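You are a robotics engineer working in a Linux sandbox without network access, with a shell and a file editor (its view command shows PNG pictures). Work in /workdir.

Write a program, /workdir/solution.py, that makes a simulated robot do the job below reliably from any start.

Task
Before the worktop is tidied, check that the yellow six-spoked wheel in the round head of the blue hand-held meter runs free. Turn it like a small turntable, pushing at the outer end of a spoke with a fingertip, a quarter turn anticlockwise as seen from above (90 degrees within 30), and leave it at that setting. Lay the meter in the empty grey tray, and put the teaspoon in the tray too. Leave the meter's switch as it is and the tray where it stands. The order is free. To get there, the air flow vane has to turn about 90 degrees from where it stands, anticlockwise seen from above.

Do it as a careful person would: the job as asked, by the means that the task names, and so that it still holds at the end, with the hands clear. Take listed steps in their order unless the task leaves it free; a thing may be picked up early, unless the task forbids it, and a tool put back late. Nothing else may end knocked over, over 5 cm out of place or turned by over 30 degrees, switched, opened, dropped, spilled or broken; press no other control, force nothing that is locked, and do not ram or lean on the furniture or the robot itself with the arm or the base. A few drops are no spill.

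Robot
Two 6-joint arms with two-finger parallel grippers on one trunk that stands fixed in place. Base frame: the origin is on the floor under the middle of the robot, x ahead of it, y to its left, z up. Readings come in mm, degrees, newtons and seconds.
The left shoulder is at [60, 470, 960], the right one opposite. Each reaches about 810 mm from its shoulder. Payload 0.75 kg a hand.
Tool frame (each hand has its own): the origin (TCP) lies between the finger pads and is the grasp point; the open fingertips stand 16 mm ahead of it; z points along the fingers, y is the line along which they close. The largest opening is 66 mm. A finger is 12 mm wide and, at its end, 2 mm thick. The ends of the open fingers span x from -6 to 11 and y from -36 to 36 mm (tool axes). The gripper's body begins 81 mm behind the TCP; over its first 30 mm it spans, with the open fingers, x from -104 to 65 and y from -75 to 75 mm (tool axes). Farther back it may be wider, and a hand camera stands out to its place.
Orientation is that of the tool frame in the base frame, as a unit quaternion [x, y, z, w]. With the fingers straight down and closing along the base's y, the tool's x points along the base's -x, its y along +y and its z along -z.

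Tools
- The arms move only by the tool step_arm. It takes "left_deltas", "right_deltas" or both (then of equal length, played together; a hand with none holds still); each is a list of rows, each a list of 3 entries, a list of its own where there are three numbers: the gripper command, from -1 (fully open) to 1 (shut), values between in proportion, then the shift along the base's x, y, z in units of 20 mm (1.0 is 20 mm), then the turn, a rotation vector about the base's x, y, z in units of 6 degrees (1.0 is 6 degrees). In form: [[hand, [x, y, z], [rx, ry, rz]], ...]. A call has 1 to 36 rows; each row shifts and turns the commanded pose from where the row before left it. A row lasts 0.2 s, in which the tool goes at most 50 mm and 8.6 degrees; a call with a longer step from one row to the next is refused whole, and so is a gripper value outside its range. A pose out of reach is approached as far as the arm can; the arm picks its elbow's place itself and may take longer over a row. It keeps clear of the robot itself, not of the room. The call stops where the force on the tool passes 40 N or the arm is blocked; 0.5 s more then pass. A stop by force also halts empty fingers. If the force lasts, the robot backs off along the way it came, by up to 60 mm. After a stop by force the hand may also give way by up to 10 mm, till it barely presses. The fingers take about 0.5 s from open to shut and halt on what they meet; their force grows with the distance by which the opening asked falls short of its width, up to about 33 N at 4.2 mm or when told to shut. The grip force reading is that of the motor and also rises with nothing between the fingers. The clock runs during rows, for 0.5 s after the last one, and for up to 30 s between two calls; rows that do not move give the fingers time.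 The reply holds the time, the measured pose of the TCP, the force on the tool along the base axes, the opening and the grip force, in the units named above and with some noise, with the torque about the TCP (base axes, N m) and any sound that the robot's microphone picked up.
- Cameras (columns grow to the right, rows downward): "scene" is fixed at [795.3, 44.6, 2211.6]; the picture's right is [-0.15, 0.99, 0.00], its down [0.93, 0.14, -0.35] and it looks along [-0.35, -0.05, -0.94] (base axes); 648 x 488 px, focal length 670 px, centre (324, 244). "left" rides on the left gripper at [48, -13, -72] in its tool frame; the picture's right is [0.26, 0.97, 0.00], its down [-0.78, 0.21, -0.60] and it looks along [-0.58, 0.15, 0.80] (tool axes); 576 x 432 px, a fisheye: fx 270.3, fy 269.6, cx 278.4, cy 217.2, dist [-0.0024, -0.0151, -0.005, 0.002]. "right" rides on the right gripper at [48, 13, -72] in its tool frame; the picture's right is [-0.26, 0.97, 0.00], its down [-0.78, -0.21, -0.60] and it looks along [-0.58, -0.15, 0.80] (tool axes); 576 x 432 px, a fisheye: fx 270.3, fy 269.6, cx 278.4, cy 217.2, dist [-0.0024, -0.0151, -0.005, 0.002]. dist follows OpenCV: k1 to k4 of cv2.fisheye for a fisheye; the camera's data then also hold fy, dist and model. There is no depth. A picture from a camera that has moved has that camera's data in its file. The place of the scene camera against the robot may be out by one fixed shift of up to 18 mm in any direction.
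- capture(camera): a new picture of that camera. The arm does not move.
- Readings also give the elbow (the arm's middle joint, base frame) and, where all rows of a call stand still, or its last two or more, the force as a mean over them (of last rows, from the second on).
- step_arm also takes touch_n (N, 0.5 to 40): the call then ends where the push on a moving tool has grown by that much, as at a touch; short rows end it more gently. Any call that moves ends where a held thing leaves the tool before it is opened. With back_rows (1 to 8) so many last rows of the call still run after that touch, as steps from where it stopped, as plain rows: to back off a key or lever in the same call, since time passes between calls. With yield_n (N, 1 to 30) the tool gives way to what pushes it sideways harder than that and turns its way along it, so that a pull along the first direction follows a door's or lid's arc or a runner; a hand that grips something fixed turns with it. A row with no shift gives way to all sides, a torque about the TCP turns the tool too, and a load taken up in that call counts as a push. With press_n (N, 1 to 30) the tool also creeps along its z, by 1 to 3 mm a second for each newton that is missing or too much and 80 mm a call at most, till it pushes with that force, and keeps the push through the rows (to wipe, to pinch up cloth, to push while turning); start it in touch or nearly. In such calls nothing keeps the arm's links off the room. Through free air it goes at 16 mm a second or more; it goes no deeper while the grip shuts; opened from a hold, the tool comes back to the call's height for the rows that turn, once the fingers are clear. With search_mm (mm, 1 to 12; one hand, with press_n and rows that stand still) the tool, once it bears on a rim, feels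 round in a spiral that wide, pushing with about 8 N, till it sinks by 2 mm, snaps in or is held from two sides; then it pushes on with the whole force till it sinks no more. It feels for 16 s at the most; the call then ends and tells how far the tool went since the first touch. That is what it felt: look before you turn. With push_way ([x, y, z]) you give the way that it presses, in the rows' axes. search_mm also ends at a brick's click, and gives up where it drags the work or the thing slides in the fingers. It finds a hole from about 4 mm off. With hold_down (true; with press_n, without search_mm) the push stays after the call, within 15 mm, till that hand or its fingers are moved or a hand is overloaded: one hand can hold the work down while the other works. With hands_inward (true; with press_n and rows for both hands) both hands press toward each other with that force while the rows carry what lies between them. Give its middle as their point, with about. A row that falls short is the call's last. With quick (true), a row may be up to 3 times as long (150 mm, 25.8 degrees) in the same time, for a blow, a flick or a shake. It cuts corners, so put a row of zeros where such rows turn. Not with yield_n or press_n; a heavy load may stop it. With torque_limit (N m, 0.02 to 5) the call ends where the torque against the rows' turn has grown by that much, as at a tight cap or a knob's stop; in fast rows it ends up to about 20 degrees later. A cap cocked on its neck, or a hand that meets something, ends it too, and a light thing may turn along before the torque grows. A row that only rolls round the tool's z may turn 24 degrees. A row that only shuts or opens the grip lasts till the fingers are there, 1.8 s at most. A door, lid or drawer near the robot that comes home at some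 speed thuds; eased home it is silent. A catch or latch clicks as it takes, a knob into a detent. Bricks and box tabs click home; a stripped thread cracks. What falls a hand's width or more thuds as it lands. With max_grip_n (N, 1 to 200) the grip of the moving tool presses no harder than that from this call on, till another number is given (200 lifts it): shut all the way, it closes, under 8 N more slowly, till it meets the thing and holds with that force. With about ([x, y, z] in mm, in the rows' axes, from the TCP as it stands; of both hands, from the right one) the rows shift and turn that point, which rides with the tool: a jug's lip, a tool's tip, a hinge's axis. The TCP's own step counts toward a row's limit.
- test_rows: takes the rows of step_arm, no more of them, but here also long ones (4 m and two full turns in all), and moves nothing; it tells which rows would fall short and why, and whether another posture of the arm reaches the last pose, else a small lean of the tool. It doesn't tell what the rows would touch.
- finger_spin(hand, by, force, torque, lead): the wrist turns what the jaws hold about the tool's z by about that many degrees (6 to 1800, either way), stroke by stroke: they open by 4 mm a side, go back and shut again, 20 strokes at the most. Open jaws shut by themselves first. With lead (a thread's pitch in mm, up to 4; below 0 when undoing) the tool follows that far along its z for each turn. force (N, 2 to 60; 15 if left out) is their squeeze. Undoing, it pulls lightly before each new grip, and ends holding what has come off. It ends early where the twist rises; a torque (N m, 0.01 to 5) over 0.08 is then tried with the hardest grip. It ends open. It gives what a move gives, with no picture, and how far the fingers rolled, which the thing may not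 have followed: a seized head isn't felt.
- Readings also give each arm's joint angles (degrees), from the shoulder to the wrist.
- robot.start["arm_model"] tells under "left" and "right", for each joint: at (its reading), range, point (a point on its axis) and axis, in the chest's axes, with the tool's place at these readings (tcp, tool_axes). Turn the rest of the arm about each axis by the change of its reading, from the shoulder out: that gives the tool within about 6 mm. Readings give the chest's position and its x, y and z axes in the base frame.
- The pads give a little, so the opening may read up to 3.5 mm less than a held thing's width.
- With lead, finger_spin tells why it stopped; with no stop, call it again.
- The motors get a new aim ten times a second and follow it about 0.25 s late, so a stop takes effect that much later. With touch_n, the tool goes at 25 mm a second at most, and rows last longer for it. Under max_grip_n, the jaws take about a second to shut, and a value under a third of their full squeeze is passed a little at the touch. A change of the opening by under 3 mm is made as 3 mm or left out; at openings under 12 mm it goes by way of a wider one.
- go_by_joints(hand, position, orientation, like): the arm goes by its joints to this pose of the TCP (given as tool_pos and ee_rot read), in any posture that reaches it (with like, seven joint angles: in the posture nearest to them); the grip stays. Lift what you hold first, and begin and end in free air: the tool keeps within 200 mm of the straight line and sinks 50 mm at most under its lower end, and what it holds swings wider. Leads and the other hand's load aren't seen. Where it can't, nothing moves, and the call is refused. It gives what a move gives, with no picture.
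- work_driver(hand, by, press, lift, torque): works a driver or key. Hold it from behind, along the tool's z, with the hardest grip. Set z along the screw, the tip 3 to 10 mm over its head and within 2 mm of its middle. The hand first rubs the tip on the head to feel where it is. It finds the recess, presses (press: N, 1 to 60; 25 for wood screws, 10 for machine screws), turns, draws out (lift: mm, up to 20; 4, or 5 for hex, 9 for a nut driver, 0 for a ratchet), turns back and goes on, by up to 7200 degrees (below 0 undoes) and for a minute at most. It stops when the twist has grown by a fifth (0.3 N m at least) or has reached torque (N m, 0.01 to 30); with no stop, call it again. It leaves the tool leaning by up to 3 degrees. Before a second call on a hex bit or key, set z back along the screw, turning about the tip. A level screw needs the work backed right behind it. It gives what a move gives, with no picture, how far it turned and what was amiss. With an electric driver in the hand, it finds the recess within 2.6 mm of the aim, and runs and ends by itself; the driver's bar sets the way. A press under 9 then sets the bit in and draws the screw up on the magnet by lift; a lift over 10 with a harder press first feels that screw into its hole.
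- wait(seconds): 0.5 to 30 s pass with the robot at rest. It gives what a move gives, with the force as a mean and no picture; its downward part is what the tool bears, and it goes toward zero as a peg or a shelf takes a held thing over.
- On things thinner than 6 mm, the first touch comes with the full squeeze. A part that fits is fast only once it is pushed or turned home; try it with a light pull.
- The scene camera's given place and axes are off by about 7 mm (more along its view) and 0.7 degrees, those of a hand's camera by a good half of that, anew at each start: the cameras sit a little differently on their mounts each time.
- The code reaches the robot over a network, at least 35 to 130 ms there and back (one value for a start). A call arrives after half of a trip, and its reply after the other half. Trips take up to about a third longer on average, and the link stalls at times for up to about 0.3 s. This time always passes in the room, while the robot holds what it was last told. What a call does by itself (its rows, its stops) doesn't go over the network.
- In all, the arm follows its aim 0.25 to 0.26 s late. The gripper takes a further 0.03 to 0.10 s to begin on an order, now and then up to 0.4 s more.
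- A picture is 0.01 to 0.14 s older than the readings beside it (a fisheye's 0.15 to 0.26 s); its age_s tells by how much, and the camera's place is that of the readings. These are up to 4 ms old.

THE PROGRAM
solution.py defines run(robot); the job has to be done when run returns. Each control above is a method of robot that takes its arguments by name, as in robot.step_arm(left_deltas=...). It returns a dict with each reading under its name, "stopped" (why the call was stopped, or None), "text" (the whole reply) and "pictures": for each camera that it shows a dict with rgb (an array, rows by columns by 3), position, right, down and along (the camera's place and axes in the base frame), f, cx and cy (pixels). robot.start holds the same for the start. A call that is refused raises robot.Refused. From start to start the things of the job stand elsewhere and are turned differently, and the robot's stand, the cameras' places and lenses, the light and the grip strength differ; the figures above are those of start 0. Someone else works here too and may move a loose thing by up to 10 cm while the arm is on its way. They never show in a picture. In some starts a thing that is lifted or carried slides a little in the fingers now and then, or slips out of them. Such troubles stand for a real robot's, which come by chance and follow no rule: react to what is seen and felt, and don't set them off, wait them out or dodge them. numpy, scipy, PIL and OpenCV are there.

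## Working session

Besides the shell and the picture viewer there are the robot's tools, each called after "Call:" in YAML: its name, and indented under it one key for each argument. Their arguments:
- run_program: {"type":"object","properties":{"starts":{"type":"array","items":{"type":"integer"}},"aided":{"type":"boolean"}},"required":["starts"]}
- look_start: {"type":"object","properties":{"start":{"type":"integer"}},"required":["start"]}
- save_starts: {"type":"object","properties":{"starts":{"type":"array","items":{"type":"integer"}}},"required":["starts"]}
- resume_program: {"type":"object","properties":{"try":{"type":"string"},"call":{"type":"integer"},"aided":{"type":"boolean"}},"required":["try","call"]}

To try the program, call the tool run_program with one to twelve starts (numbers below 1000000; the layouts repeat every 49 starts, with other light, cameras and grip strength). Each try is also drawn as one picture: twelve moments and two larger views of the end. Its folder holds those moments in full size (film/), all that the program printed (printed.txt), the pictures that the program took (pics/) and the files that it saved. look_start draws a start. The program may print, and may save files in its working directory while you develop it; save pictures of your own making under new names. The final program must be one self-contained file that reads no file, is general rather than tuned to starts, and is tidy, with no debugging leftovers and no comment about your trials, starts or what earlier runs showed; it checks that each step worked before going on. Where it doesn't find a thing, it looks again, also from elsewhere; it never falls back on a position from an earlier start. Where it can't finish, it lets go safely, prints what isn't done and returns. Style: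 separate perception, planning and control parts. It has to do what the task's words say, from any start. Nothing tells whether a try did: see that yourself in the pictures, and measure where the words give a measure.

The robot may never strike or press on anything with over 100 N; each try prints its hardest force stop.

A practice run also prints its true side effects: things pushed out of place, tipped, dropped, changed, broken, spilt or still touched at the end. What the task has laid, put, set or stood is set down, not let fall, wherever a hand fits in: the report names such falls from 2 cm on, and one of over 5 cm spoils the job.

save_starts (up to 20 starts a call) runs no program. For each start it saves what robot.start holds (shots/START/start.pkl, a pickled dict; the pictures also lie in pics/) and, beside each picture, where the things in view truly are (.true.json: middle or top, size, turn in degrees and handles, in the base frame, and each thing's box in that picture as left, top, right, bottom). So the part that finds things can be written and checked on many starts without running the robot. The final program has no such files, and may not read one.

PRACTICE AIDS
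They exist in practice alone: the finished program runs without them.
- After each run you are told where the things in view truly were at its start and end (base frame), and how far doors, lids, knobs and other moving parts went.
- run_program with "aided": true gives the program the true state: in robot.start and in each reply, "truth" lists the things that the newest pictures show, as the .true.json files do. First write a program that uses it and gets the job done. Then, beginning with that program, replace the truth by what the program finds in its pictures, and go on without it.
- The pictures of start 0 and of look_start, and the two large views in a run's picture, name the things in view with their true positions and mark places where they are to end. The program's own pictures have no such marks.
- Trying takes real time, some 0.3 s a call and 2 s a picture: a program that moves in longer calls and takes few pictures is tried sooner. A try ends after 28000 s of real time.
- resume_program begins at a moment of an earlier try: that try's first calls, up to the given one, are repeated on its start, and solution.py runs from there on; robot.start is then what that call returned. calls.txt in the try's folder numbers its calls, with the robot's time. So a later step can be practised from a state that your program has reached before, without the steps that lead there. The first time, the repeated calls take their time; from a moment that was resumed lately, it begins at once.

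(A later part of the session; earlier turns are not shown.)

```bash
cd /workdir && cat src/f_plan.py src/g_arm.py
```

```text
def finger_points(opening, signs=(1, -1)):
    return np.concatenate([finger_corners(height, opening, sign) for height in range(0, 61, 10) for sign in signs])


def hand_points():
    return np.r_[border(-104, 65, -75, 75, [-81], 25), border(35, 65, -35, 35, [-59], 18)]


def gaps(points, obstacles):
    """For each box, how far the points are beside it and how far above it."""
    for (x0, x1, y0, y1, top), frame in obstacles:
        x, y, z = np.moveaxis(apply(inverse(frame), points), -1, 0)
        yield np.hypot(x - np.clip(x, x0, x1), y - np.clip(y, y0, y1)), z - top


def clearance(found_gaps):
    """The least distance within each set of points."""
    return reduce(np.minimum, (np.hypot(beside, np.maximum(above, 0)).min(-1) for beside, above in found_gaps), np.inf)


def ease(world, kinematics, tools, hovers, fingers, obstacles):
    """How well an arm can come down to these tool poses from the ones above them, from 0 to 1."""
    slack = np.minimum(kinematics.slack(tools), kinematics.slack(hovers))
    scores = np.sqrt(ramp(slack, LEAST_SLACK, GOOD_SLACK) * ramp(np.abs(kinematics.roll(tools)), 160, 145)
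                     * ramp(kinematics.bend(hovers), MOST_BEND, MOST_BEND - 4))
    possible = scores > 0
    hand, fingers = apply(tools[possible], hand_points()), apply(tools[possible], fingers)
    scores[possible] *= (ramp(clearance(gaps(fingers, obstacles)), 0, 9) * ramp(clearance(gaps(hand, obstacles)), 2, 13)
                         * (0.3 + 0.7 * ramp(clearance([world.clutter_gap(hand)]), 0, 12)))
    return scores


class Stroke(namedtuple("Stroke", "side finger pitch start end")):
    """A push round the wheel between two angles of the meter's frame. One finger goes inside the
    ring with its pad outward, leaning so that a corner of its tip drops between two spokes."""

    def tip(self, opening):
        return np.array([np.interp(self.pitch, (-1, 1), TIP_X), -self.finger * (opening / 2 - TIP_INSET), TIP_Z])

    def tool(self, angle, height, opening=PUSH_OPENING):
        """The tool's pose in the meter's frame, with the tip at a height above the spokes."""
        axes = hand_down(angle + 90 * self.finger, self.pitch)
        return pose(HUB + PUSH_RADIUS * heading(angle) + [0, 0, height] - axes @ self.tip(opening), axes)


def plan_stroke(world, kinematics, spoke, wanted):
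    """The best stroke for turning the wheel by about this much, given the angle of a spoke."""
    meter, way = world.poses[METER], np.sign(wanted)
    obstacles = world.obstacles(METER) + [(BODY, meter), (SWITCH, meter)]
    leans = {22: 1.0, 15: 0.8, 0: 0.4, -15: 0.2, -25: 0.2}
    sweeps = np.linspace(0, wanted + 8 * way, 12)
    best = (0, None)
    for side, finger, lean, gap in itertools.product(kinematics, (-1, 1), leans, range(6)):
        start = wrap(spoke + SPOKE_PITCH * (gap + 0.5) + 5 * way * np.sign(lean))
        stroke = Stroke(side, finger, finger * way * lean, start, start)
        tools = meter @ stroke.tool(start + sweeps, 0)
        scores = ease(world, kinematics[side], tools, raised(tools, 30), finger_points(PUSH_OPENING, [finger]), obstacles)
        scores = leans[lean] * np.minimum.accumulate(scores) * np.linspace(0, 1, len(sweeps)) ** 1.5
        scores[np.abs(sweeps) < 20] = 0
        if scores.max() > best[0]:
            best = scores.max(), stroke._replace(end=start + sweeps[scores.argmax()])
    if best[1] is None:
        raise Trouble("no fingertip can get at the wheel")
    return best[1]


def grasps(shape):
    """Tool poses in a thing's frame for holding it, and how good a hold each gives."""
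    grip = GRIPS[shape]
    along, flip, pitch = grid(grip.along, (0, 180), (0, 12, -12, 20, -20, 27, -27, 34)).T
    axes = hand_down(flip, pitch)
    tips = apply(pose(rotation=axes), finger_corners(0, 0, 1))
    tools = pose(np.c_[along - tips[..., 0].mean(1), 0 * along, grip.tip_height - tips[..., 2].min(1)], axes)
    above_it = clearance(gaps(apply(tools, hand_points()), [(box, np.eye(4)) for box in shape.boxes]))
    return tools, ramp(above_it, 3, 12) * (1 - (pitch / 90) ** 2) * (1 - np.abs(along - grip.along[0]) / 150)


def tray_places(world, shape):
    """Poses for a thing on the tray's floor, and how good each is."""
    xs = (0, 20, -20) if shape is SPOON else (0, 4, -4)
    x, y, flip, yaw = grid(xs, np.arange(-54, 55, 6), (0, 180), (0, 8, -8, 16, -16, 24, -24)).T
    places = world.poses[TRAY] @ flat_pose(x, y, flip + yaw, TRAY_FLOOR)
    outline = apply(places, footprint(shape))
    merit = (world.over_tray(outline).all(1) * ramp(clearance(gaps(outline, world.obstacles(shape))), 4, 14)
             * (1 - np.abs(yaw) / 200) * (1 - np.abs(x) / 200))
    return places[merit > 0], merit[merit > 0]


def worktop_places(world, shape):
    """Free poses for a thing on the worktop, and how good each is."""
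    places = flat_pose(*grid(np.arange(280, 600, 25), np.arange(-400, 401, 25), np.arange(0, 360, 20)).T)
    outline = apply(places, footprint(shape))
    merit = (~world.over_tray(outline).any(1) * ramp(clearance(gaps(outline, world.obstacles(shape))), 12, 25)
             * ramp(world.at(world.room, outline).min(1), 35, 55) * ramp(world.at(world.footing, outline).min(1), 0, 15))
    return places[merit > 0], merit[merit > 0]


def ease_of_holding(world, kinematics, shape, tools, handling):
    """ease() for taking or letting go of a thing with the tool at these poses; leaning counts against it."""
    leaned = kinematics.leaned(tools, handling.lean)
    hovers = kinematics.tipped(raised(leaned, CARRY_HEIGHT))
    return (ease(world, kinematics, leaned, hovers, finger_points(handling.opening), world.obstacles(shape))
            * (1 - 0.4 * np.abs(leaned[..., 2, 1]) / np.sin(np.radians(handling.lean))))


def room_for_spoon(world, kinematics, meter_places):
    """How well the spoon can go into the tray beside the meter at each of these places."""
    tray_only = copy.copy(world)
    tray_only.poses = {TRAY: world.poses[TRAY]}
    (places, merit), (holds, hold_merit) = tray_places(tray_only, SPOON), grasps(SPOON)
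    release, rooms = GRIPS[SPOON].release, []
    for arm in kinematics.values():
        scores = merit[:, None] * hold_merit * ease_of_holding(tray_only, arm, SPOON, places[:, None] @ holds, release)
        best, usable = scores.max(1), scores.any(1)
        tools = arm.leaned(places @ holds[scores.argmax(1)], release.lean)
        points = np.concatenate([apply(places, footprint(SPOON)), apply(tools, finger_points(release.opening))], 1)
        if SPOON in world.poses and arm.slack(world.poses[SPOON] @ holds).max() < GOOD_SLACK:
            best *= 0.4
        rooms.append([(best[usable] * ramp(clearance(gaps(points[usable], [(box, place) for box in METER.boxes])), 3, 13))
                      .max(initial=0) for place in meter_places])
    return np.max(rooms, 0)


def goal_places(world, kinematics, shape):
    places, merit = tray_places(world, shape)
    if shape is METER and not world.in_tray(SPOON):
        merit = merit * (0.01 + room_for_spoon(world, kinematics, places))
    return places, merit


Carry = namedtuple("Carry", "score side hold place")


def plan_carry(world, kinematics, shape, goals):
    """The best way to take a thing to one of the goals, or else to a place on the worktop from
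    which a second carry gets it there."""
    holds, hold_merit = grasps(shape)
    grip = GRIPS[shape]

    def eases(places, handling, merit=np.ones(1)):
        return np.array([merit[:, None] * ease_of_holding(world, arm, shape, places[:, None] @ holds, handling)
                         for arm in kinematics.values()])

    def best(scores, places):
        side, place, hold = np.unravel_index(scores.argmax(), scores.shape)
        return Carry(scores.max(), list(kinematics)[side], holds[hold], places[place])

    if not len(goals[0]):
        raise Trouble("there is no room for the %s" % shape.name)
    pick = eases(world.poses[shape][None], grip.take) * hold_merit
    put = eases(goals[0], grip.release, goals[1])
    carry = best(pick * put, goals[0])
    if carry.score < min(0.15, 0.5 * (put * hold_merit).max()):
        stops, merit = worktop_places(world, shape)
        if len(stops):
            between = eases(stops, grip.take, merit)
            onward = (between * hold_merit * put.max(1, keepdims=True)).max((0, 2))
            carry = max(carry, best(0.5 * pick * between * onward[:, None], stops), key=lambda option: option.score)
    if carry.score <= 0:
        raise Trouble("no arm can take the %s there" % shape.name)
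    return carry


def best_goal(world, kinematics, shape, hold, goals, near):
    """The best of the goals near a pose for a thing that is held in this way."""
    places, merit = goals
    away = distance(places, near) + np.abs(wrap(yaw_of(places) - yaw_of(near)))
    scores = merit * np.exp(-away / 120) * ease_of_holding(world, kinematics, shape, places @ hold, GRIPS[shape].release)
    if scores.max() <= 0:
        raise Trouble("the %s cannot be laid down as it is held" % shape.name)
    return places[scores.argmax()]


def carry_path(world, kinematics, shape, hold, start, end):
    """Tool poses that take a held thing from one pose to another, just clear of what lies between."""
    tools = kinematics.path(start @ hold, end @ hold, 22)
    tools = kinematics.tipped(kinematics.leaned(tools, GRIPS[shape].release.lean))
    points = apply(tools, np.r_[apply(inverse(hold), footprint(shape)), hand_points()])
    lifts = np.max([np.where(beside < 15, CARRY_MARGIN - above, 0).max(1)
                    for beside, above in [*gaps(points, world.obstacles(shape)), world.clutter_gap(points)]], 0)
    lifts = ndimage.maximum_filter1d(np.maximum(lifts, 0), 3)
    return pose(np.outer(lifts, (0, 0, 1))) @ tools


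# ======================================================================================
# Control
# ======================================================================================

class Arm:
    """One arm with its hand and camera.

    Friction lets each joint rest anywhere within a dead band round its command. The arm keeps
    track of where in that band each joint is (lag), and commands each move with the band taken up.
    """

    DEAD_BAND, STILL = np.array([0.13, 0.92, 0.36, 0.05, 0.13, 0.15]), 0.07
    ROW_SHIFT, ROW_TURN, ROW_TIME, MAX_ROWS = 20.0, 6.0, 0.2, 36

    def __init__(self, robot, side):
        self.robot, self.side = robot, side
        self.kinematics = Kinematics(robot.start, side)
        self.mount, self.mount_share = nominal_mount(side), 0.0
        self.lag, self.grip = np.zeros(6), -1.0
        self.read(robot.start)

    @property
    def tool(self):
        return self.kinematics.as_true(self.reading)

    def read(self, reply):
        name = self.side + "_"
        self.reading = pose(reply[name + "tool_pos"], Rotation.from_quat(reply[name + "ee_rot"]).as_matrix())
        rough = np.array(reply[name + "joint angles"])[self.kinematics.moving]
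        self.joints = self.kinematics.solve(self.reading, rough)
        self.opening = reply[name + "finger_gap"]

    def play(self, commands, rests):
        """Send the steps between these joint commands as rows, and then some rows of rest."""
        poses, rows = [self.kinematics.forward(joints)[0] for joints in commands], []
        for before, after in zip(poses, poses[1:]):
            shift, rotation = after[:3, 3] - before[:3, 3], turn_between(before, after)
            count = int(max(np.linalg.norm(shift) / 48, np.linalg.norm(rotation) / 8.4)) + 1
            rows += [[self.grip, list(shift / count / self.ROW_SHIFT), list(rotation / count / self.ROW_TURN)]] * count
        rows += [[self.grip, [0, 0, 0], [0, 0, 0]]] * rests
        for first in range(0, len(rows), self.MAX_ROWS):
            reply = self.robot.step_arm(**{self.side + "_deltas": rows[first:first + self.MAX_ROWS]})
            self.read(reply)
            if reply["stopped"]:
                self.lag = np.zeros(6)
                raise Trouble(reply["stopped"])

    def joints_for(self, tool, near):
        kinematics = self.kinematics
        return np.clip(kinematics.solve(kinematics.as_read(kinematics.within_reach(tool)), near), *kinematics.limits.T)

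    def follow(self, tools):
        """Move through these tool poses, one to a row."""
        joints = goal = origin = self.joints
        commands, lag = [joints + self.lag], 0.7 * self.lag
        for tool in tools:
            goal = self.joints_for(tool, goal)
            moving = np.abs(goal - joints) > self.STILL
            taken_up = np.where(moving, np.sign(goal - joints) * self.DEAD_BAND, lag)
            origin, lag = np.where(taken_up != lag, joints, origin), taken_up
            if len(commands) == 1:
                commands.append(joints + lag)
            joints = np.where(moving, goal, joints)
            commands.append(joints + lag)
        self.play(commands, 1)
        under_way = (np.abs(lag) == self.DEAD_BAND) & ((self.joints - origin) * np.sign(lag) > 0.2)
        self.lag = np.where(under_way, lag, np.clip(commands[-1] - self.joints, -self.DEAD_BAND, self.DEAD_BAND))

    def move(self, target, speed=150.0):
        """Move the tool to a pose on a straight line."""
        self.follow(self.kinematics.path(self.tool, target, speed * self.ROW_TIME))

    def lower(self, target):
        """Go down to a pose in short steps. Returns whether the hand stalled on something before it
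        got there; the force readings hold too much friction to tell that."""
        pressed = 0.0
        while self.tool[2, 3] > target[2, 3] + 2.5:
            waypoint = self.kinematics.path(self.tool, target, np.clip(distance(self.tool, target) / 5, 6, 10))[0]
            self.move(waypoint, 30)
            pressed = max(pressed + self.tool[2, 3] - waypoint[2, 3] - 1, 0)
            if pressed > 5.5:
                self.play([self.joints, self.joints_for(raised(self.tool, pressed - 1), self.joints)], 1)
                return True
        return False

    def rise(self, height):
        """Go straight up till the TCP is at least this high above the worktop."""
        lacking = WORKTOP_Z + height - self.tool[2, 3]
        if lacking > 3:
            self.move(raised(self.tool, lacking), 70)

    def park(self):
        sign = np.sign(self.kinematics.shoulder[1])
        target = pose(PARK * [1, sign, 1], hand_down(180 + 25 * sign))
        if distance(self.tool, target) > 40:
            self.rise(FREE_HEIGHT)
            self.grip = -1.0
            self.move(target, 200)

    def set_opening(self, opening, rests=4):
        self.grip = float(np.clip(1 - 2 * opening / FULL_OPENING, -1, 1))
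        self.play([], rests)

    def look(self):
        picture = self.robot.capture(camera=self.side)["pictures"][self.side]
        if self.opening > FULL_OPENING - 1 and self.mount_share < 0.97:
            mount, share = measure_mount(picture, self.side)
            if share > max(self.mount_share, 0.6):
                self.mount, self.mount_share = mount, share
        view = View(picture, self.tool @ self.mount)
        view.hide_fingers(self.tool, self.opening)
        return view

    def level(self, view, seen, height):
        """Correct the readings, and the view, by a thing that lies level at a known height.
        Returns its corrected pose."""
        in_hand = inverse(self.tool) @ seen
        self.kinematics.skew = turn(np.degrees(np.cross(seen[:3, 2], (0, 0, 1)))) @ self.kinematics.skew
        self.kinematics.sag[2] += height - (self.tool @ in_hand)[2, 3]
        view.camera = self.tool @ self.mount
        return self.tool @ in_hand
```

```bash
cd /workdir && cat src/h_job.py; cat trace.py; cat ev.sh tr.sh; ls runs | tail -30
```

```text
Held = namedtuple("Held", "shape hold origin")


class Job:
    """The steps of the job, each of which looks whether it worked."""

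    ROUGH, CLOSE, TRACKED = (30, 6, 12), (6, 2, 3), (3, 1, 1)

    def __init__(self, robot):
        self.robot = robot
        self.arms = {side: Arm(robot, side) for side in ("left", "right")}
        self.kinematics = {side: arm.kinematics for side, arm in self.arms.items()}
        self.world, self.wheel = World(), Wheel()
        self.scene_shift, self.meter_by_hand = np.zeros(3), None
        self.misses = defaultdict(list)
        self.stowed, self.held = set(), None

    # ---- Looking ----

    def survey(self):
        """Park the hands, and find the things with the scene camera or else with the hands' cameras."""
        self.park()
        view = View(self.robot.capture(camera="scene")["pictures"]["scene"])
        view.camera = pose(self.scene_shift) @ view.camera
        found = {shape: search_for(shape, view, self.false_places(shape)) for shape in (TRAY, METER, SPOON)}
        found = {shape: frame for shape, frame in found.items() if frame is not None}
        if METER in found and self.meter_by_hand is not None and distance(found[METER], self.meter_by_hand) < 45:
            shift = (self.meter_by_hand - found[METER])[:3, 3] * [1, 1, 0]
            self.scene_shift += shift
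            view.camera = pose(shift) @ view.camera
            found = {shape: pose(shift) @ frame for shape, frame in found.items()}
        self.meter_by_hand = None
        known, self.world.poses = self.world.poses, found
        if TRAY not in found:
            self.search_by_hand(TRAY)
        for shape in (METER, SPOON):
            if shape not in found and shape in self.stowed:
                found[shape] = known[shape]
            if not self.world.in_tray(shape):
                self.stowed.discard(shape)
        self.world.map_worktop(view)

    def false_places(self, shape):
        """Places where a thing seemed to be, but a close look has missed it more than once."""
        return [place for place in self.misses[shape] if (distance(np.array(self.misses[shape]), place) < 35).sum() > 1]

    def search_by_hand(self, shape):
        """Look for a thing from one place after another above the tray and the worktop."""
        points = list(grid((420, 560), (0, 220, -220, 440, -440), [WORKTOP_Z]))
        if shape is not TRAY:
            points.insert(0, self.world.poses[TRAY][:3, 3])
        for index, point in enumerate(points):
            arm = self.nearest_arm(point)
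            arm.move(arm.kinematics.lookout(point, LOOKOUT_HEIGHT + 50))
            view = arm.look()
            frame = search_for(shape, view, self.false_places(shape))
            if frame is None and shape is SPOON and index == 0:
                frame = search_for(shape, view, self.false_places(shape), self.world.poses[TRAY], True)
            if frame is not None:
                self.world.poses[shape] = frame
                return
        raise Trouble("the %s is nowhere to be seen" % shape.name)

    def observe(self, arm, view, shape, spread):
        """Measure a lying thing near where it is thought to be. Returns whether it is there."""
        guess = self.world.poses[shape]
        in_tray = shape is not TRAY and self.world.over_tray(guess[:3, 3])
        sighting = measure(shape, view, guess, spread, in_tray)
        if sighting is None:
            return False
        frame, height = sighting.pose, WORKTOP_Z + TRAY_FLOOR * in_tray
        if shape is not SPOON and tilt_of(frame) < 9 and abs(frame[2, 3] - height) < 18:
            frame = arm.level(view, frame, height)
        self.world.update(shape, frame)
        if shape is METER:
            self.meter_by_hand = frame
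        if sighting.spoke is not None:
            self.wheel.note(sighting.spoke)
        return True

    def inspect(self, shape, arm=None):
        """Measure a thing from above with a hand's camera, also if it has been moved meanwhile."""
        if shape not in self.world.poses:
            self.search_by_hand(shape)
        expected = self.world.poses[shape]
        arm = arm or self.nearest_arm(expected[:3, 3])
        for height in (LOOKOUT_HEIGHT, LOOKOUT_HEIGHT - 25):
            arm.move(arm.kinematics.lookout(self.world.poses[shape][:3, 3], height))
            view = arm.look()
            if self.observe(arm, view, shape, self.ROUGH):
                return view
            frame = search_for(shape, view, (), expected, shape is SPOON and self.world.in_tray(shape))
            self.world.poses[shape] = expected if frame is None else frame
        self.misses[shape].append(expected)
        raise Trouble("the %s is not where it seemed to be" % shape.name)

    def check_tray(self, arm):
        """Look into the tray, and note what lies properly in it."""
        view = self.inspect(TRAY, arm)
        for shape in (METER, SPOON):
            if self.world.in_tray(shape) and self.observe(arm, view, shape, self.ROUGH):
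                lying = self.world.in_tray(shape) and tilt_of(self.world.poses[shape]) < 9
                (self.stowed.add if lying else self.stowed.discard)(shape)
                view.hide_thing(shape, self.world.poses[shape])

    # ---- Moving ----

    def park(self):
        for arm in self.arms.values():
            arm.park()

    def use(self, side):
        """An arm to work with; the other is put out of its way."""
        for arm in self.arms.values():
            if arm.side != side:
                arm.park()
        return self.arms[side]

    def nearest_arm(self, point):
        return self.use(min(self.arms, key=lambda side: np.linalg.norm(self.kinematics[side].shoulder - point)))

    def approach(self, arm, shape, target, spread, tolerance, planned):
        """Go to the pose that target() gives for a thing's pose, and look and correct till it is met."""
        for _ in range(4):
            arm.move(target(self.world.poses[shape]), 120 if spread is self.ROUGH else 50)
            if not self.observe(arm, arm.look(), shape, spread):
                raise Trouble("the %s was lost from sight" % shape.name)
            frame = self.world.poses[shape]
            if distance(frame, planned) > 30 or abs(wrap(yaw_of(frame) - yaw_of(planned))) > 15:
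                raise Trouble("the %s has been moved" % shape.name)
            miss = (arm.tool - arm.kinematics.within_reach(target(frame)))[:3, 3]
            if np.linalg.norm(miss * [1, 1, 0.4]) < tolerance:
                return
        if np.linalg.norm(miss * [1, 1, 0.4]) > 2.5 * tolerance:
            raise Trouble("the hand does not get to its place over the %s" % shape.name)

    # ---- The wheel ----

    def read_wheel(self):
        self.inspect(METER)
        if self.wheel.first is None:
            raise Trouble("the wheel's spokes cannot be made out")

    def turn_wheel(self):
        self.inspect(METER)
        planned = self.world.poses[METER]
        stroke = plan_stroke(self.world, self.kinematics, self.wheel.spoke, self.wheel.lacking)
        arm = self.use(stroke.side)

        def above(height):
            return lambda meter: meter @ stroke.tool(stroke.start, height, min(arm.opening, PUSH_OPENING + 2))

        self.approach(arm, METER, above(80), self.ROUGH, 20, planned)
        arm.set_opening(PUSH_OPENING)
        self.approach(arm, METER, above(30), self.CLOSE, 4, planned)
        self.approach(arm, METER, above(14), self.TRACKED, 1.5, planned)
        self.approach(arm, METER, above(6), self.TRACKED, 1.5, planned)
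        lacking = self.wheel.lacking
        self.push_round(arm, stroke)
        for height in (6, 20):
            arm.move(raised(arm.tool, height), 25)
            self.observe(arm, arm.look(), METER, self.TRACKED)
        arm.rise(FREE_HEIGHT)
        arm.set_opening(FULL_OPENING)
        self.inspect(METER, arm)
        if abs(self.wheel.lacking) > abs(lacking) - 8:
            raise Trouble("the wheel did not follow the fingertip")

    def push_round(self, arm, stroke):
        """Set the fingertip between two spokes and take it round, looking after each short step."""
        way, angle, depth = np.sign(stroke.end - stroke.start), stroke.start, 0.0
        step, unseen, turned = 0.0, 0.0, self.wheel.turned
        while True:
            arm.move(self.world.poses[METER] @ stroke.tool(angle, depth, arm.opening), 25)
            sighting = measure(METER, arm.look(), self.world.poses[METER], self.TRACKED)
            unseen += step
            if sighting is not None and sighting.spoke is not None:
                self.world.update(METER, sighting.pose)
                self.wheel.note(sighting.spoke, way * unseen / 2)
                unseen = 0.0
            slip = way * (angle - stroke.start - (self.wheel.turned - turned))
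            step = min(15, way * self.wheel.lacking - unseen - 3, way * (stroke.end - angle) + 10)
            if step < 3 or unseen > 25 or slip > 45:
                return
            tip = apply(inverse(self.world.poses[METER]) @ arm.tool, stroke.tip(arm.opening)) - HUB
            angle, depth = angle + way * step, max(-0.5 if stroke.pitch else -1.5, min(tip[2] - 1.2, 1.5))

    # ---- Carrying ----

    def stow(self, shape):
        """Take a thing to the tray, or as far as one arm can bring it."""
        self.inspect(shape)
        if self.world.in_tray(shape):
            self.check_tray(self.nearest_arm(self.world.poses[TRAY][:3, 3]))
            if shape in self.stowed:
                return
        goals = goal_places(self.world, self.kinematics, shape)
        carry = plan_carry(self.world, self.kinematics, shape, goals)
        arm, to_tray = self.use(carry.side), self.world.over_tray(carry.place[:3, 3])
        from_tray = inverse(self.world.poses[TRAY])
        if to_tray:
            self.check_tray(arm)
        self.pick(arm, shape, carry.hold)
        if to_tray:
            place = self.carry_to_tray(arm, from_tray @ carry.place, (from_tray @ goals[0], goals[1]))
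        else:
            place = carry.place
            self.carry_to(arm, place)
        self.set_down(arm, place)
        if to_tray:
            self.check_tray(arm)
        else:
            self.inspect(shape, arm)

    def pick(self, arm, shape, hold):
        grip, planned = GRIPS[shape], self.world.poses[shape]

        def above(height):
            def target(thing):
                tool = raised(arm.kinematics.leaned(thing @ hold, grip.take.lean), height)
                return arm.kinematics.tipped(tool) if height > 50 else tool
            return target

        self.approach(arm, shape, above(85), self.ROUGH, 15, planned)
        arm.set_opening(grip.take.opening)
        self.approach(arm, shape, above(34), self.CLOSE, 2 if shape is METER else 3, planned)
        thing = self.world.poses[shape]
        if shape is SPOON:
            self.touch_down(arm, above(0)(thing))
        elif arm.lower(above(-1)(thing)) and distance(arm.tool, thing @ hold) > 7:
            raise Trouble("the fingers met something on their way round the meter")
        arm.set_opening(0, 6)
        self.held = Held(shape, hold, thing)
        self.check_hold(arm)

    def check_hold(self, arm):
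        """Make sure that the thing is in the hand, and see how it sits there. Returns the picture."""
        shape, hold, _ = self.held
        view = arm.look()
        if not GRIPS[shape].held[0] < arm.opening < GRIPS[shape].held[1]:
            raise Trouble("the %s is not in the fingers" % shape.name)
        if shape is METER:
            guess = arm.tool @ inverse(hold)
            sighting = measure(shape, view, guess, (4, 4, 3)) or measure(shape, view, guess, (12, 12, 4))
            if sighting is not None:
                self.held = self.held._replace(hold=inverse(sighting.pose) @ arm.tool)
                if sighting.spoke is not None:
                    self.wheel.note(sighting.spoke)
        view.hide_thing(shape, arm.tool @ inverse(self.held.hold))
        return view

    def carry_to(self, arm, place):
        """Lift the held thing and bring it above a place."""
        shape, hold, _ = self.held
        thing = arm.tool @ inverse(hold)
        start, end = (flat_pose(*frame[:2, 3], yaw_of(frame), WORKTOP_Z + CARRY_HEIGHT) for frame in (thing, place))
        path = carry_path(self.world, arm.kinematics, shape, hold, start, end)
        if thing[2, 3] < start[2, 3] - 10 or path[0, 2, 3] > arm.tool[2, 3] + 10:
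            lift = raised(start @ hold, max(path[0, 2, 3] - (start @ hold)[2, 3], 0))
            arm.move(arm.kinematics.tipped(arm.kinematics.leaned(lift, GRIPS[shape].release.lean)), 60)
            self.check_hold(arm)
            path = carry_path(self.world, arm.kinematics, shape, self.held.hold, start, end)
        arm.follow(path)

    def carry_to_tray(self, arm, place, goals):
        """Bring the held thing above a place in the tray, given in the tray's frame like the other
        goals. Returns the place for it that the last look shows best."""
        shape = self.held.shape
        for attempt in range(4):
            self.carry_to(arm, self.world.poses[TRAY] @ place)
            view, tray = self.check_hold(arm), self.world.poses[TRAY]
            self.observe(arm, view, TRAY, self.CLOSE)
            tray = self.world.poses[TRAY]
            goal = best_goal(self.world, arm.kinematics, shape, self.held.hold, (tray @ goals[0], goals[1]), tray @ place)
            place = inverse(tray) @ goal
            thing = arm.tool @ inverse(self.held.hold)
            if np.hypot(*(thing - goal)[:2, 3]) < 4 + 2 * attempt and abs(wrap(yaw_of(thing) - yaw_of(goal))) < 4:
                break
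        return goal

    def touch_down(self, arm, target):
        """Lower the hand till it touches, which it should do near a pose."""
        if not (arm.lower(raised(target, 14)) or arm.lower(raised(target, -24))):
            raise Trouble("the hand found no surface")
        if arm.tool[2, 3] > target[2, 3] + 14:
            raise Trouble("the hand met something too soon")

    def set_down(self, arm, place):
        shape, hold, _ = self.held
        release = GRIPS[shape].release
        self.touch_down(arm, arm.kinematics.leaned(place @ hold, release.lean))
        self.check_hold(arm)
        arm.set_opening(release.opening, 5)
        self.held, self.world.poses[shape] = None, place
        arm.move(arm.kinematics.tipped(raised(arm.tool, CARRY_HEIGHT)), 50)
        arm.rise(FREE_HEIGHT)
        arm.set_opening(FULL_OPENING)

    def let_go(self):
        """After trouble: lay down what a hand still holds, and take the hands up."""
        for arm in self.arms.values():
            if self.held is not None and arm.grip == 1 and arm.opening > GRIPS[self.held.shape].held[0]:
                try:
                    self.carry_to(arm, self.held.origin)
                    self.set_down(arm, self.held.origin)
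                except Trouble:
                    arm.lower(raised(arm.tool, WORKTOP_Z - arm.tool[2, 3]))
                    arm.set_opening(arm.opening + 10)
            arm.rise(FREE_HEIGHT)
        self.held = None

    # ---- The whole job ----

    def steps_left(self):
        """What is still to do, as {what is not done: the step that does it}."""
        steps = {}
        if self.wheel.first is None:
            steps["the wheel is not looked at"] = self.read_wheel
        elif abs(self.wheel.lacking) > WHEEL_TOLERANCE - (5 if self.world.in_tray(METER) else 13):
            steps["the wheel is not at a quarter turn"] = self.turn_wheel
        for shape in (METER, SPOON):
            if shape not in self.stowed:
                steps["the %s is not in the tray" % shape.name] = partial(self.stow, shape)
        return steps


def run(robot):
    job, failures = Job(robot), Counter()
    for _ in range(MOST_ROUNDS):
        task = "the things are not found"
        try:
            job.let_go()
            job.survey()
            steps = job.steps_left()
            task = next((name for name in steps if failures[name] < MOST_FAILURES), None)
            if task is None:
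                break
            steps[task]()
        except (Trouble, robot.Refused) as trouble:
            print("Trouble: %s." % trouble)
            failures[task] += 1
            if failures["the things are not found"] >= MOST_FAILURES:
                break
    try:
        job.let_go()
        job.park()
    except (Trouble, robot.Refused) as trouble:
        print("The hands are not clear: %s." % trouble)
    for name in job.steps_left():
        print("Not done: %s." % name)
# development only
import pickle,traceback,time
np.set_printoptions(precision=1,suppress=True,linewidth=200)
_run=run
def run(robot):
    out=open('trace.txt','w');LOG=[];MOV=[];TR={};st={'t':0,'n':0}
    def P(*a): print('%5.1f #%d'%(st['t'],st['n']),*a,file=out,flush=True)
    class R:
        start=robot.start;Refused=robot.Refused
        def step_arm(s,**k):
            r=robot.step_arm(**k);st['t']=r['time_s'];st['n']+=1
            sd='left' if 'left_deltas' in k else 'right';st['F']=np.array(r[sd+'_contact_force'])
            MOV.append(dict(n=st['n'],side=sd,rows=k[sd+'_deltas'],stopped=r['stopped'],**{a:r[sd+'_'+a] for a in ('tool_pos','ee_rot','contact_force','wrist_torque','finger_gap','joint angles')}))
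            if r['stopped']:P('  STOP',r['stopped'][:110],'F',st['F'],'gap',r[sd+'_finger_gap'])
            for l in r['text'].split('\n'):
                if 'sound' in l.lower() or 'heard' in l.lower():P('  SOUND',l)
            return r
        def capture(s,camera):
            r=robot.capture(camera=camera);st['n']+=1
            TR.update({t['name']:t for t in r.get('truth',[]) if 'top' not in t});return r
    g=globals();_m=g['measure'];_s=g['search_for']
    def truth(shape):
        t=TR.get({'meter':'air flow meter','tray':'door kit tray','teaspoon':'teaspoon'}[shape.name])
        return '' if not t else 'TRUE %s %.0f t%s'%(np.array(t['centre']),wrap(t['yaw']+90*(shape is METER)),t['tilt'])+(' w%s'%TR['air flow vane']['now'] if shape is METER and 'air flow vane' in TR else '')
    def d(f): return '%s y%.0f t%.1f'%(f[:3,3],yaw_of(f),tilt_of(f))
    info={}
    for C in (MeterFit,TrayFit):
        def w(C=C,i=C.__init__):
            def init(s,*a): i(s,*a);info['fit']='%s %.2f'%(s.found,s.share)
            C.__init__=init
        w()
    _r=Pattern.refine
    def refine(s,*a):
        r=_r(s,*a);info['lik']=max(info.get('lik',0),round(float(r[1]),2));return r
    Pattern.refine=refine
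    def measure(shape,view,guess,spread,*a):
        info.clear();r=_m(shape,view,guess,spread,*a)
        LOG.append(dict(n=st['n'],shape=shape.name,picture=view.picture,camera=view.camera,free=np.packbits(view.free),guess=guess,spread=spread,args=a,pose=None if r is None else r.pose,spoke=None if r is None else r.spoke))
        P(' measure',shape.name,spread[0],*info.values(),'NONE' if r is None else d(r.pose)+('' if r.spoke is None else ' spoke %.1f'%r.spoke),truth(shape));return r
    def search_for(shape,view,*a):
        info.clear();r=_s(shape,view,*a);P(' search',shape.name,*info.values(),'NONE' if r is None else d(r),truth(shape));return r
    g['measure']=measure;g['search_for']=search_for
    def wrapf(owner,name,show=None):
        f=owner[name] if isinstance(owner,dict) else getattr(owner,name)
        def h(*a,**k):
            if not show:P(name,*[getattr(x,'name',getattr(x,'side','')) for x in a[1:]])
            try:r=f(*a,**k)
            except Trouble as e:
                if not getattr(e,'shown',0):e.shown=1;P('TROUBLE',e)
                raise
            if show:P(name,show(r,*a))
            return r
        owner.__setitem__(name,h) if isinstance(owner,dict) else setattr(owner,name,h)
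    for n in ('survey','turn_wheel','stow','pick','set_down','check_tray','carry_to','search_by_hand'):wrapf(Job,n)
    wrapf(Job,'touch_down',lambda r,s,arm,t:'%s F%s slack %.0f'%(arm.tool[:3,3]-t[:3,3],st['F'],arm.kinematics.slack(arm.tool)))
    _l=Arm.lower
    def lower(s,t):
        st['zs']=[s.tool[2,3]-t[2,3]];st['low']=(s,t);r=_l(s,t);st['low']=None;P('  lower',r,np.array(st['zs']));return r
    Arm.lower=lower
    _p=Arm.play
    def play(s,*a):
        _p(s,*a)
        if st.get('low'):st['zs'].append(s.tool[2,3]-st['low'][1][2,3])
    Arm.play=play
    wrapf(Job,'check_hold',lambda r,s,arm:'gap %.1f hold %s y%.0f p%.1f thing %s slack %.0f'%(arm.opening,s.held.hold[:3,3],yaw_of(s.held.hold),np.degrees(np.arcsin(-s.held.hold[2,0])),d(arm.tool@inverse(s.held.hold)),arm.kinematics.slack(arm.tool)))
    wrapf(g,'plan_stroke',lambda r,*a:(st.__setitem__('stroke',r),r)[1])
    wrapf(g,'plan_carry',lambda r,w,*a:'%s %.2f hold %s y%.0f p%.0f place %s rel %s'%(r.side,r.score,r.hold[:3,3],yaw_of(r.hold),np.degrees(np.arcsin(-r.hold[2,0])),d(r.place),d(inverse(w.poses[TRAY])@r.place)))
    _i=Job.__init__
    def init(s,r):_i(s,r);st['job']=s
    Job.__init__=init
    _n=Wheel.note
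    def note(s,*a):
        _n(s,*a);j=st['job'];k=st.get('stroke');x=''
        if k and j.arms[k.side].opening<30:
            arm=j.arms[k.side];t=apply(inverse(j.world.poses[METER])@arm.tool,k.tip(arm.opening))-HUB
            x='tip r%.1f a%.0f z%.1f F%s'%(np.hypot(*t[:2]),np.degrees(np.arctan2(t[1],t[0])),t[2],st['F'])
        if x:P('   wheel %.1f'%s.turned,x)
    Wheel.note=note
    try:_run(R())
    except Exception:
        traceback.print_exc();traceback.print_exc(file=out)
    print('t %.0f calls %d wheel %.1f'%(st['t'],st['n'],st['job'].wheel.turned))
    for e in LOG:
        p=dict(e['picture']);p['rgb']=cv2.imencode('.png',np.asarray(p['rgb']))[1];e['picture']=p
    pickle.dump(({k:v for k,v in robot.start.items() if k!='pictures'},MOV),open('mov.pkl','wb'))
    pickle.dump(LOG,open('log.pkl','wb'))
#!/bin/bash
# key events of runs
for r in runs/$1_start*; do echo "== $r"; grep -h "plan_\|TROUBLE\|STOP\|touch_down\|SOUND\|NONE\|Error\|search_by" $r/trace.txt | grep -v "measure tray 6 " | sed 's/np.float64//g; s/  */ /g; s/\(\.[0-9]\)[0-9]*/\1/g' | cut -c1-${2:-150}; done
#!/bin/bash
# usage: tr.sh run_start [from] [to] : condensed trace
grep -v " search \|survey$\|carry_to \|   wheel " runs/$1/trace.txt | sed -n "${2:-1},${3:-999}p" | sed 's/np.float64//g; s/ measure//; s/  */ /g' | cut -c1-170
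009_start1
009_start14
009_start17
009_start25
009_start32
009_start7
010_start17
010_start2
011_start17
011_start2
012_start0
012_start1
012_start25
012_start3
012_start6
012_start8
013_start13
013_start6
013_start8
014_start0
014_start1
014_start12
014_start25
014_start6
014_start8
015_start13
015_start6
016_start13
016_start25
016_start7
```

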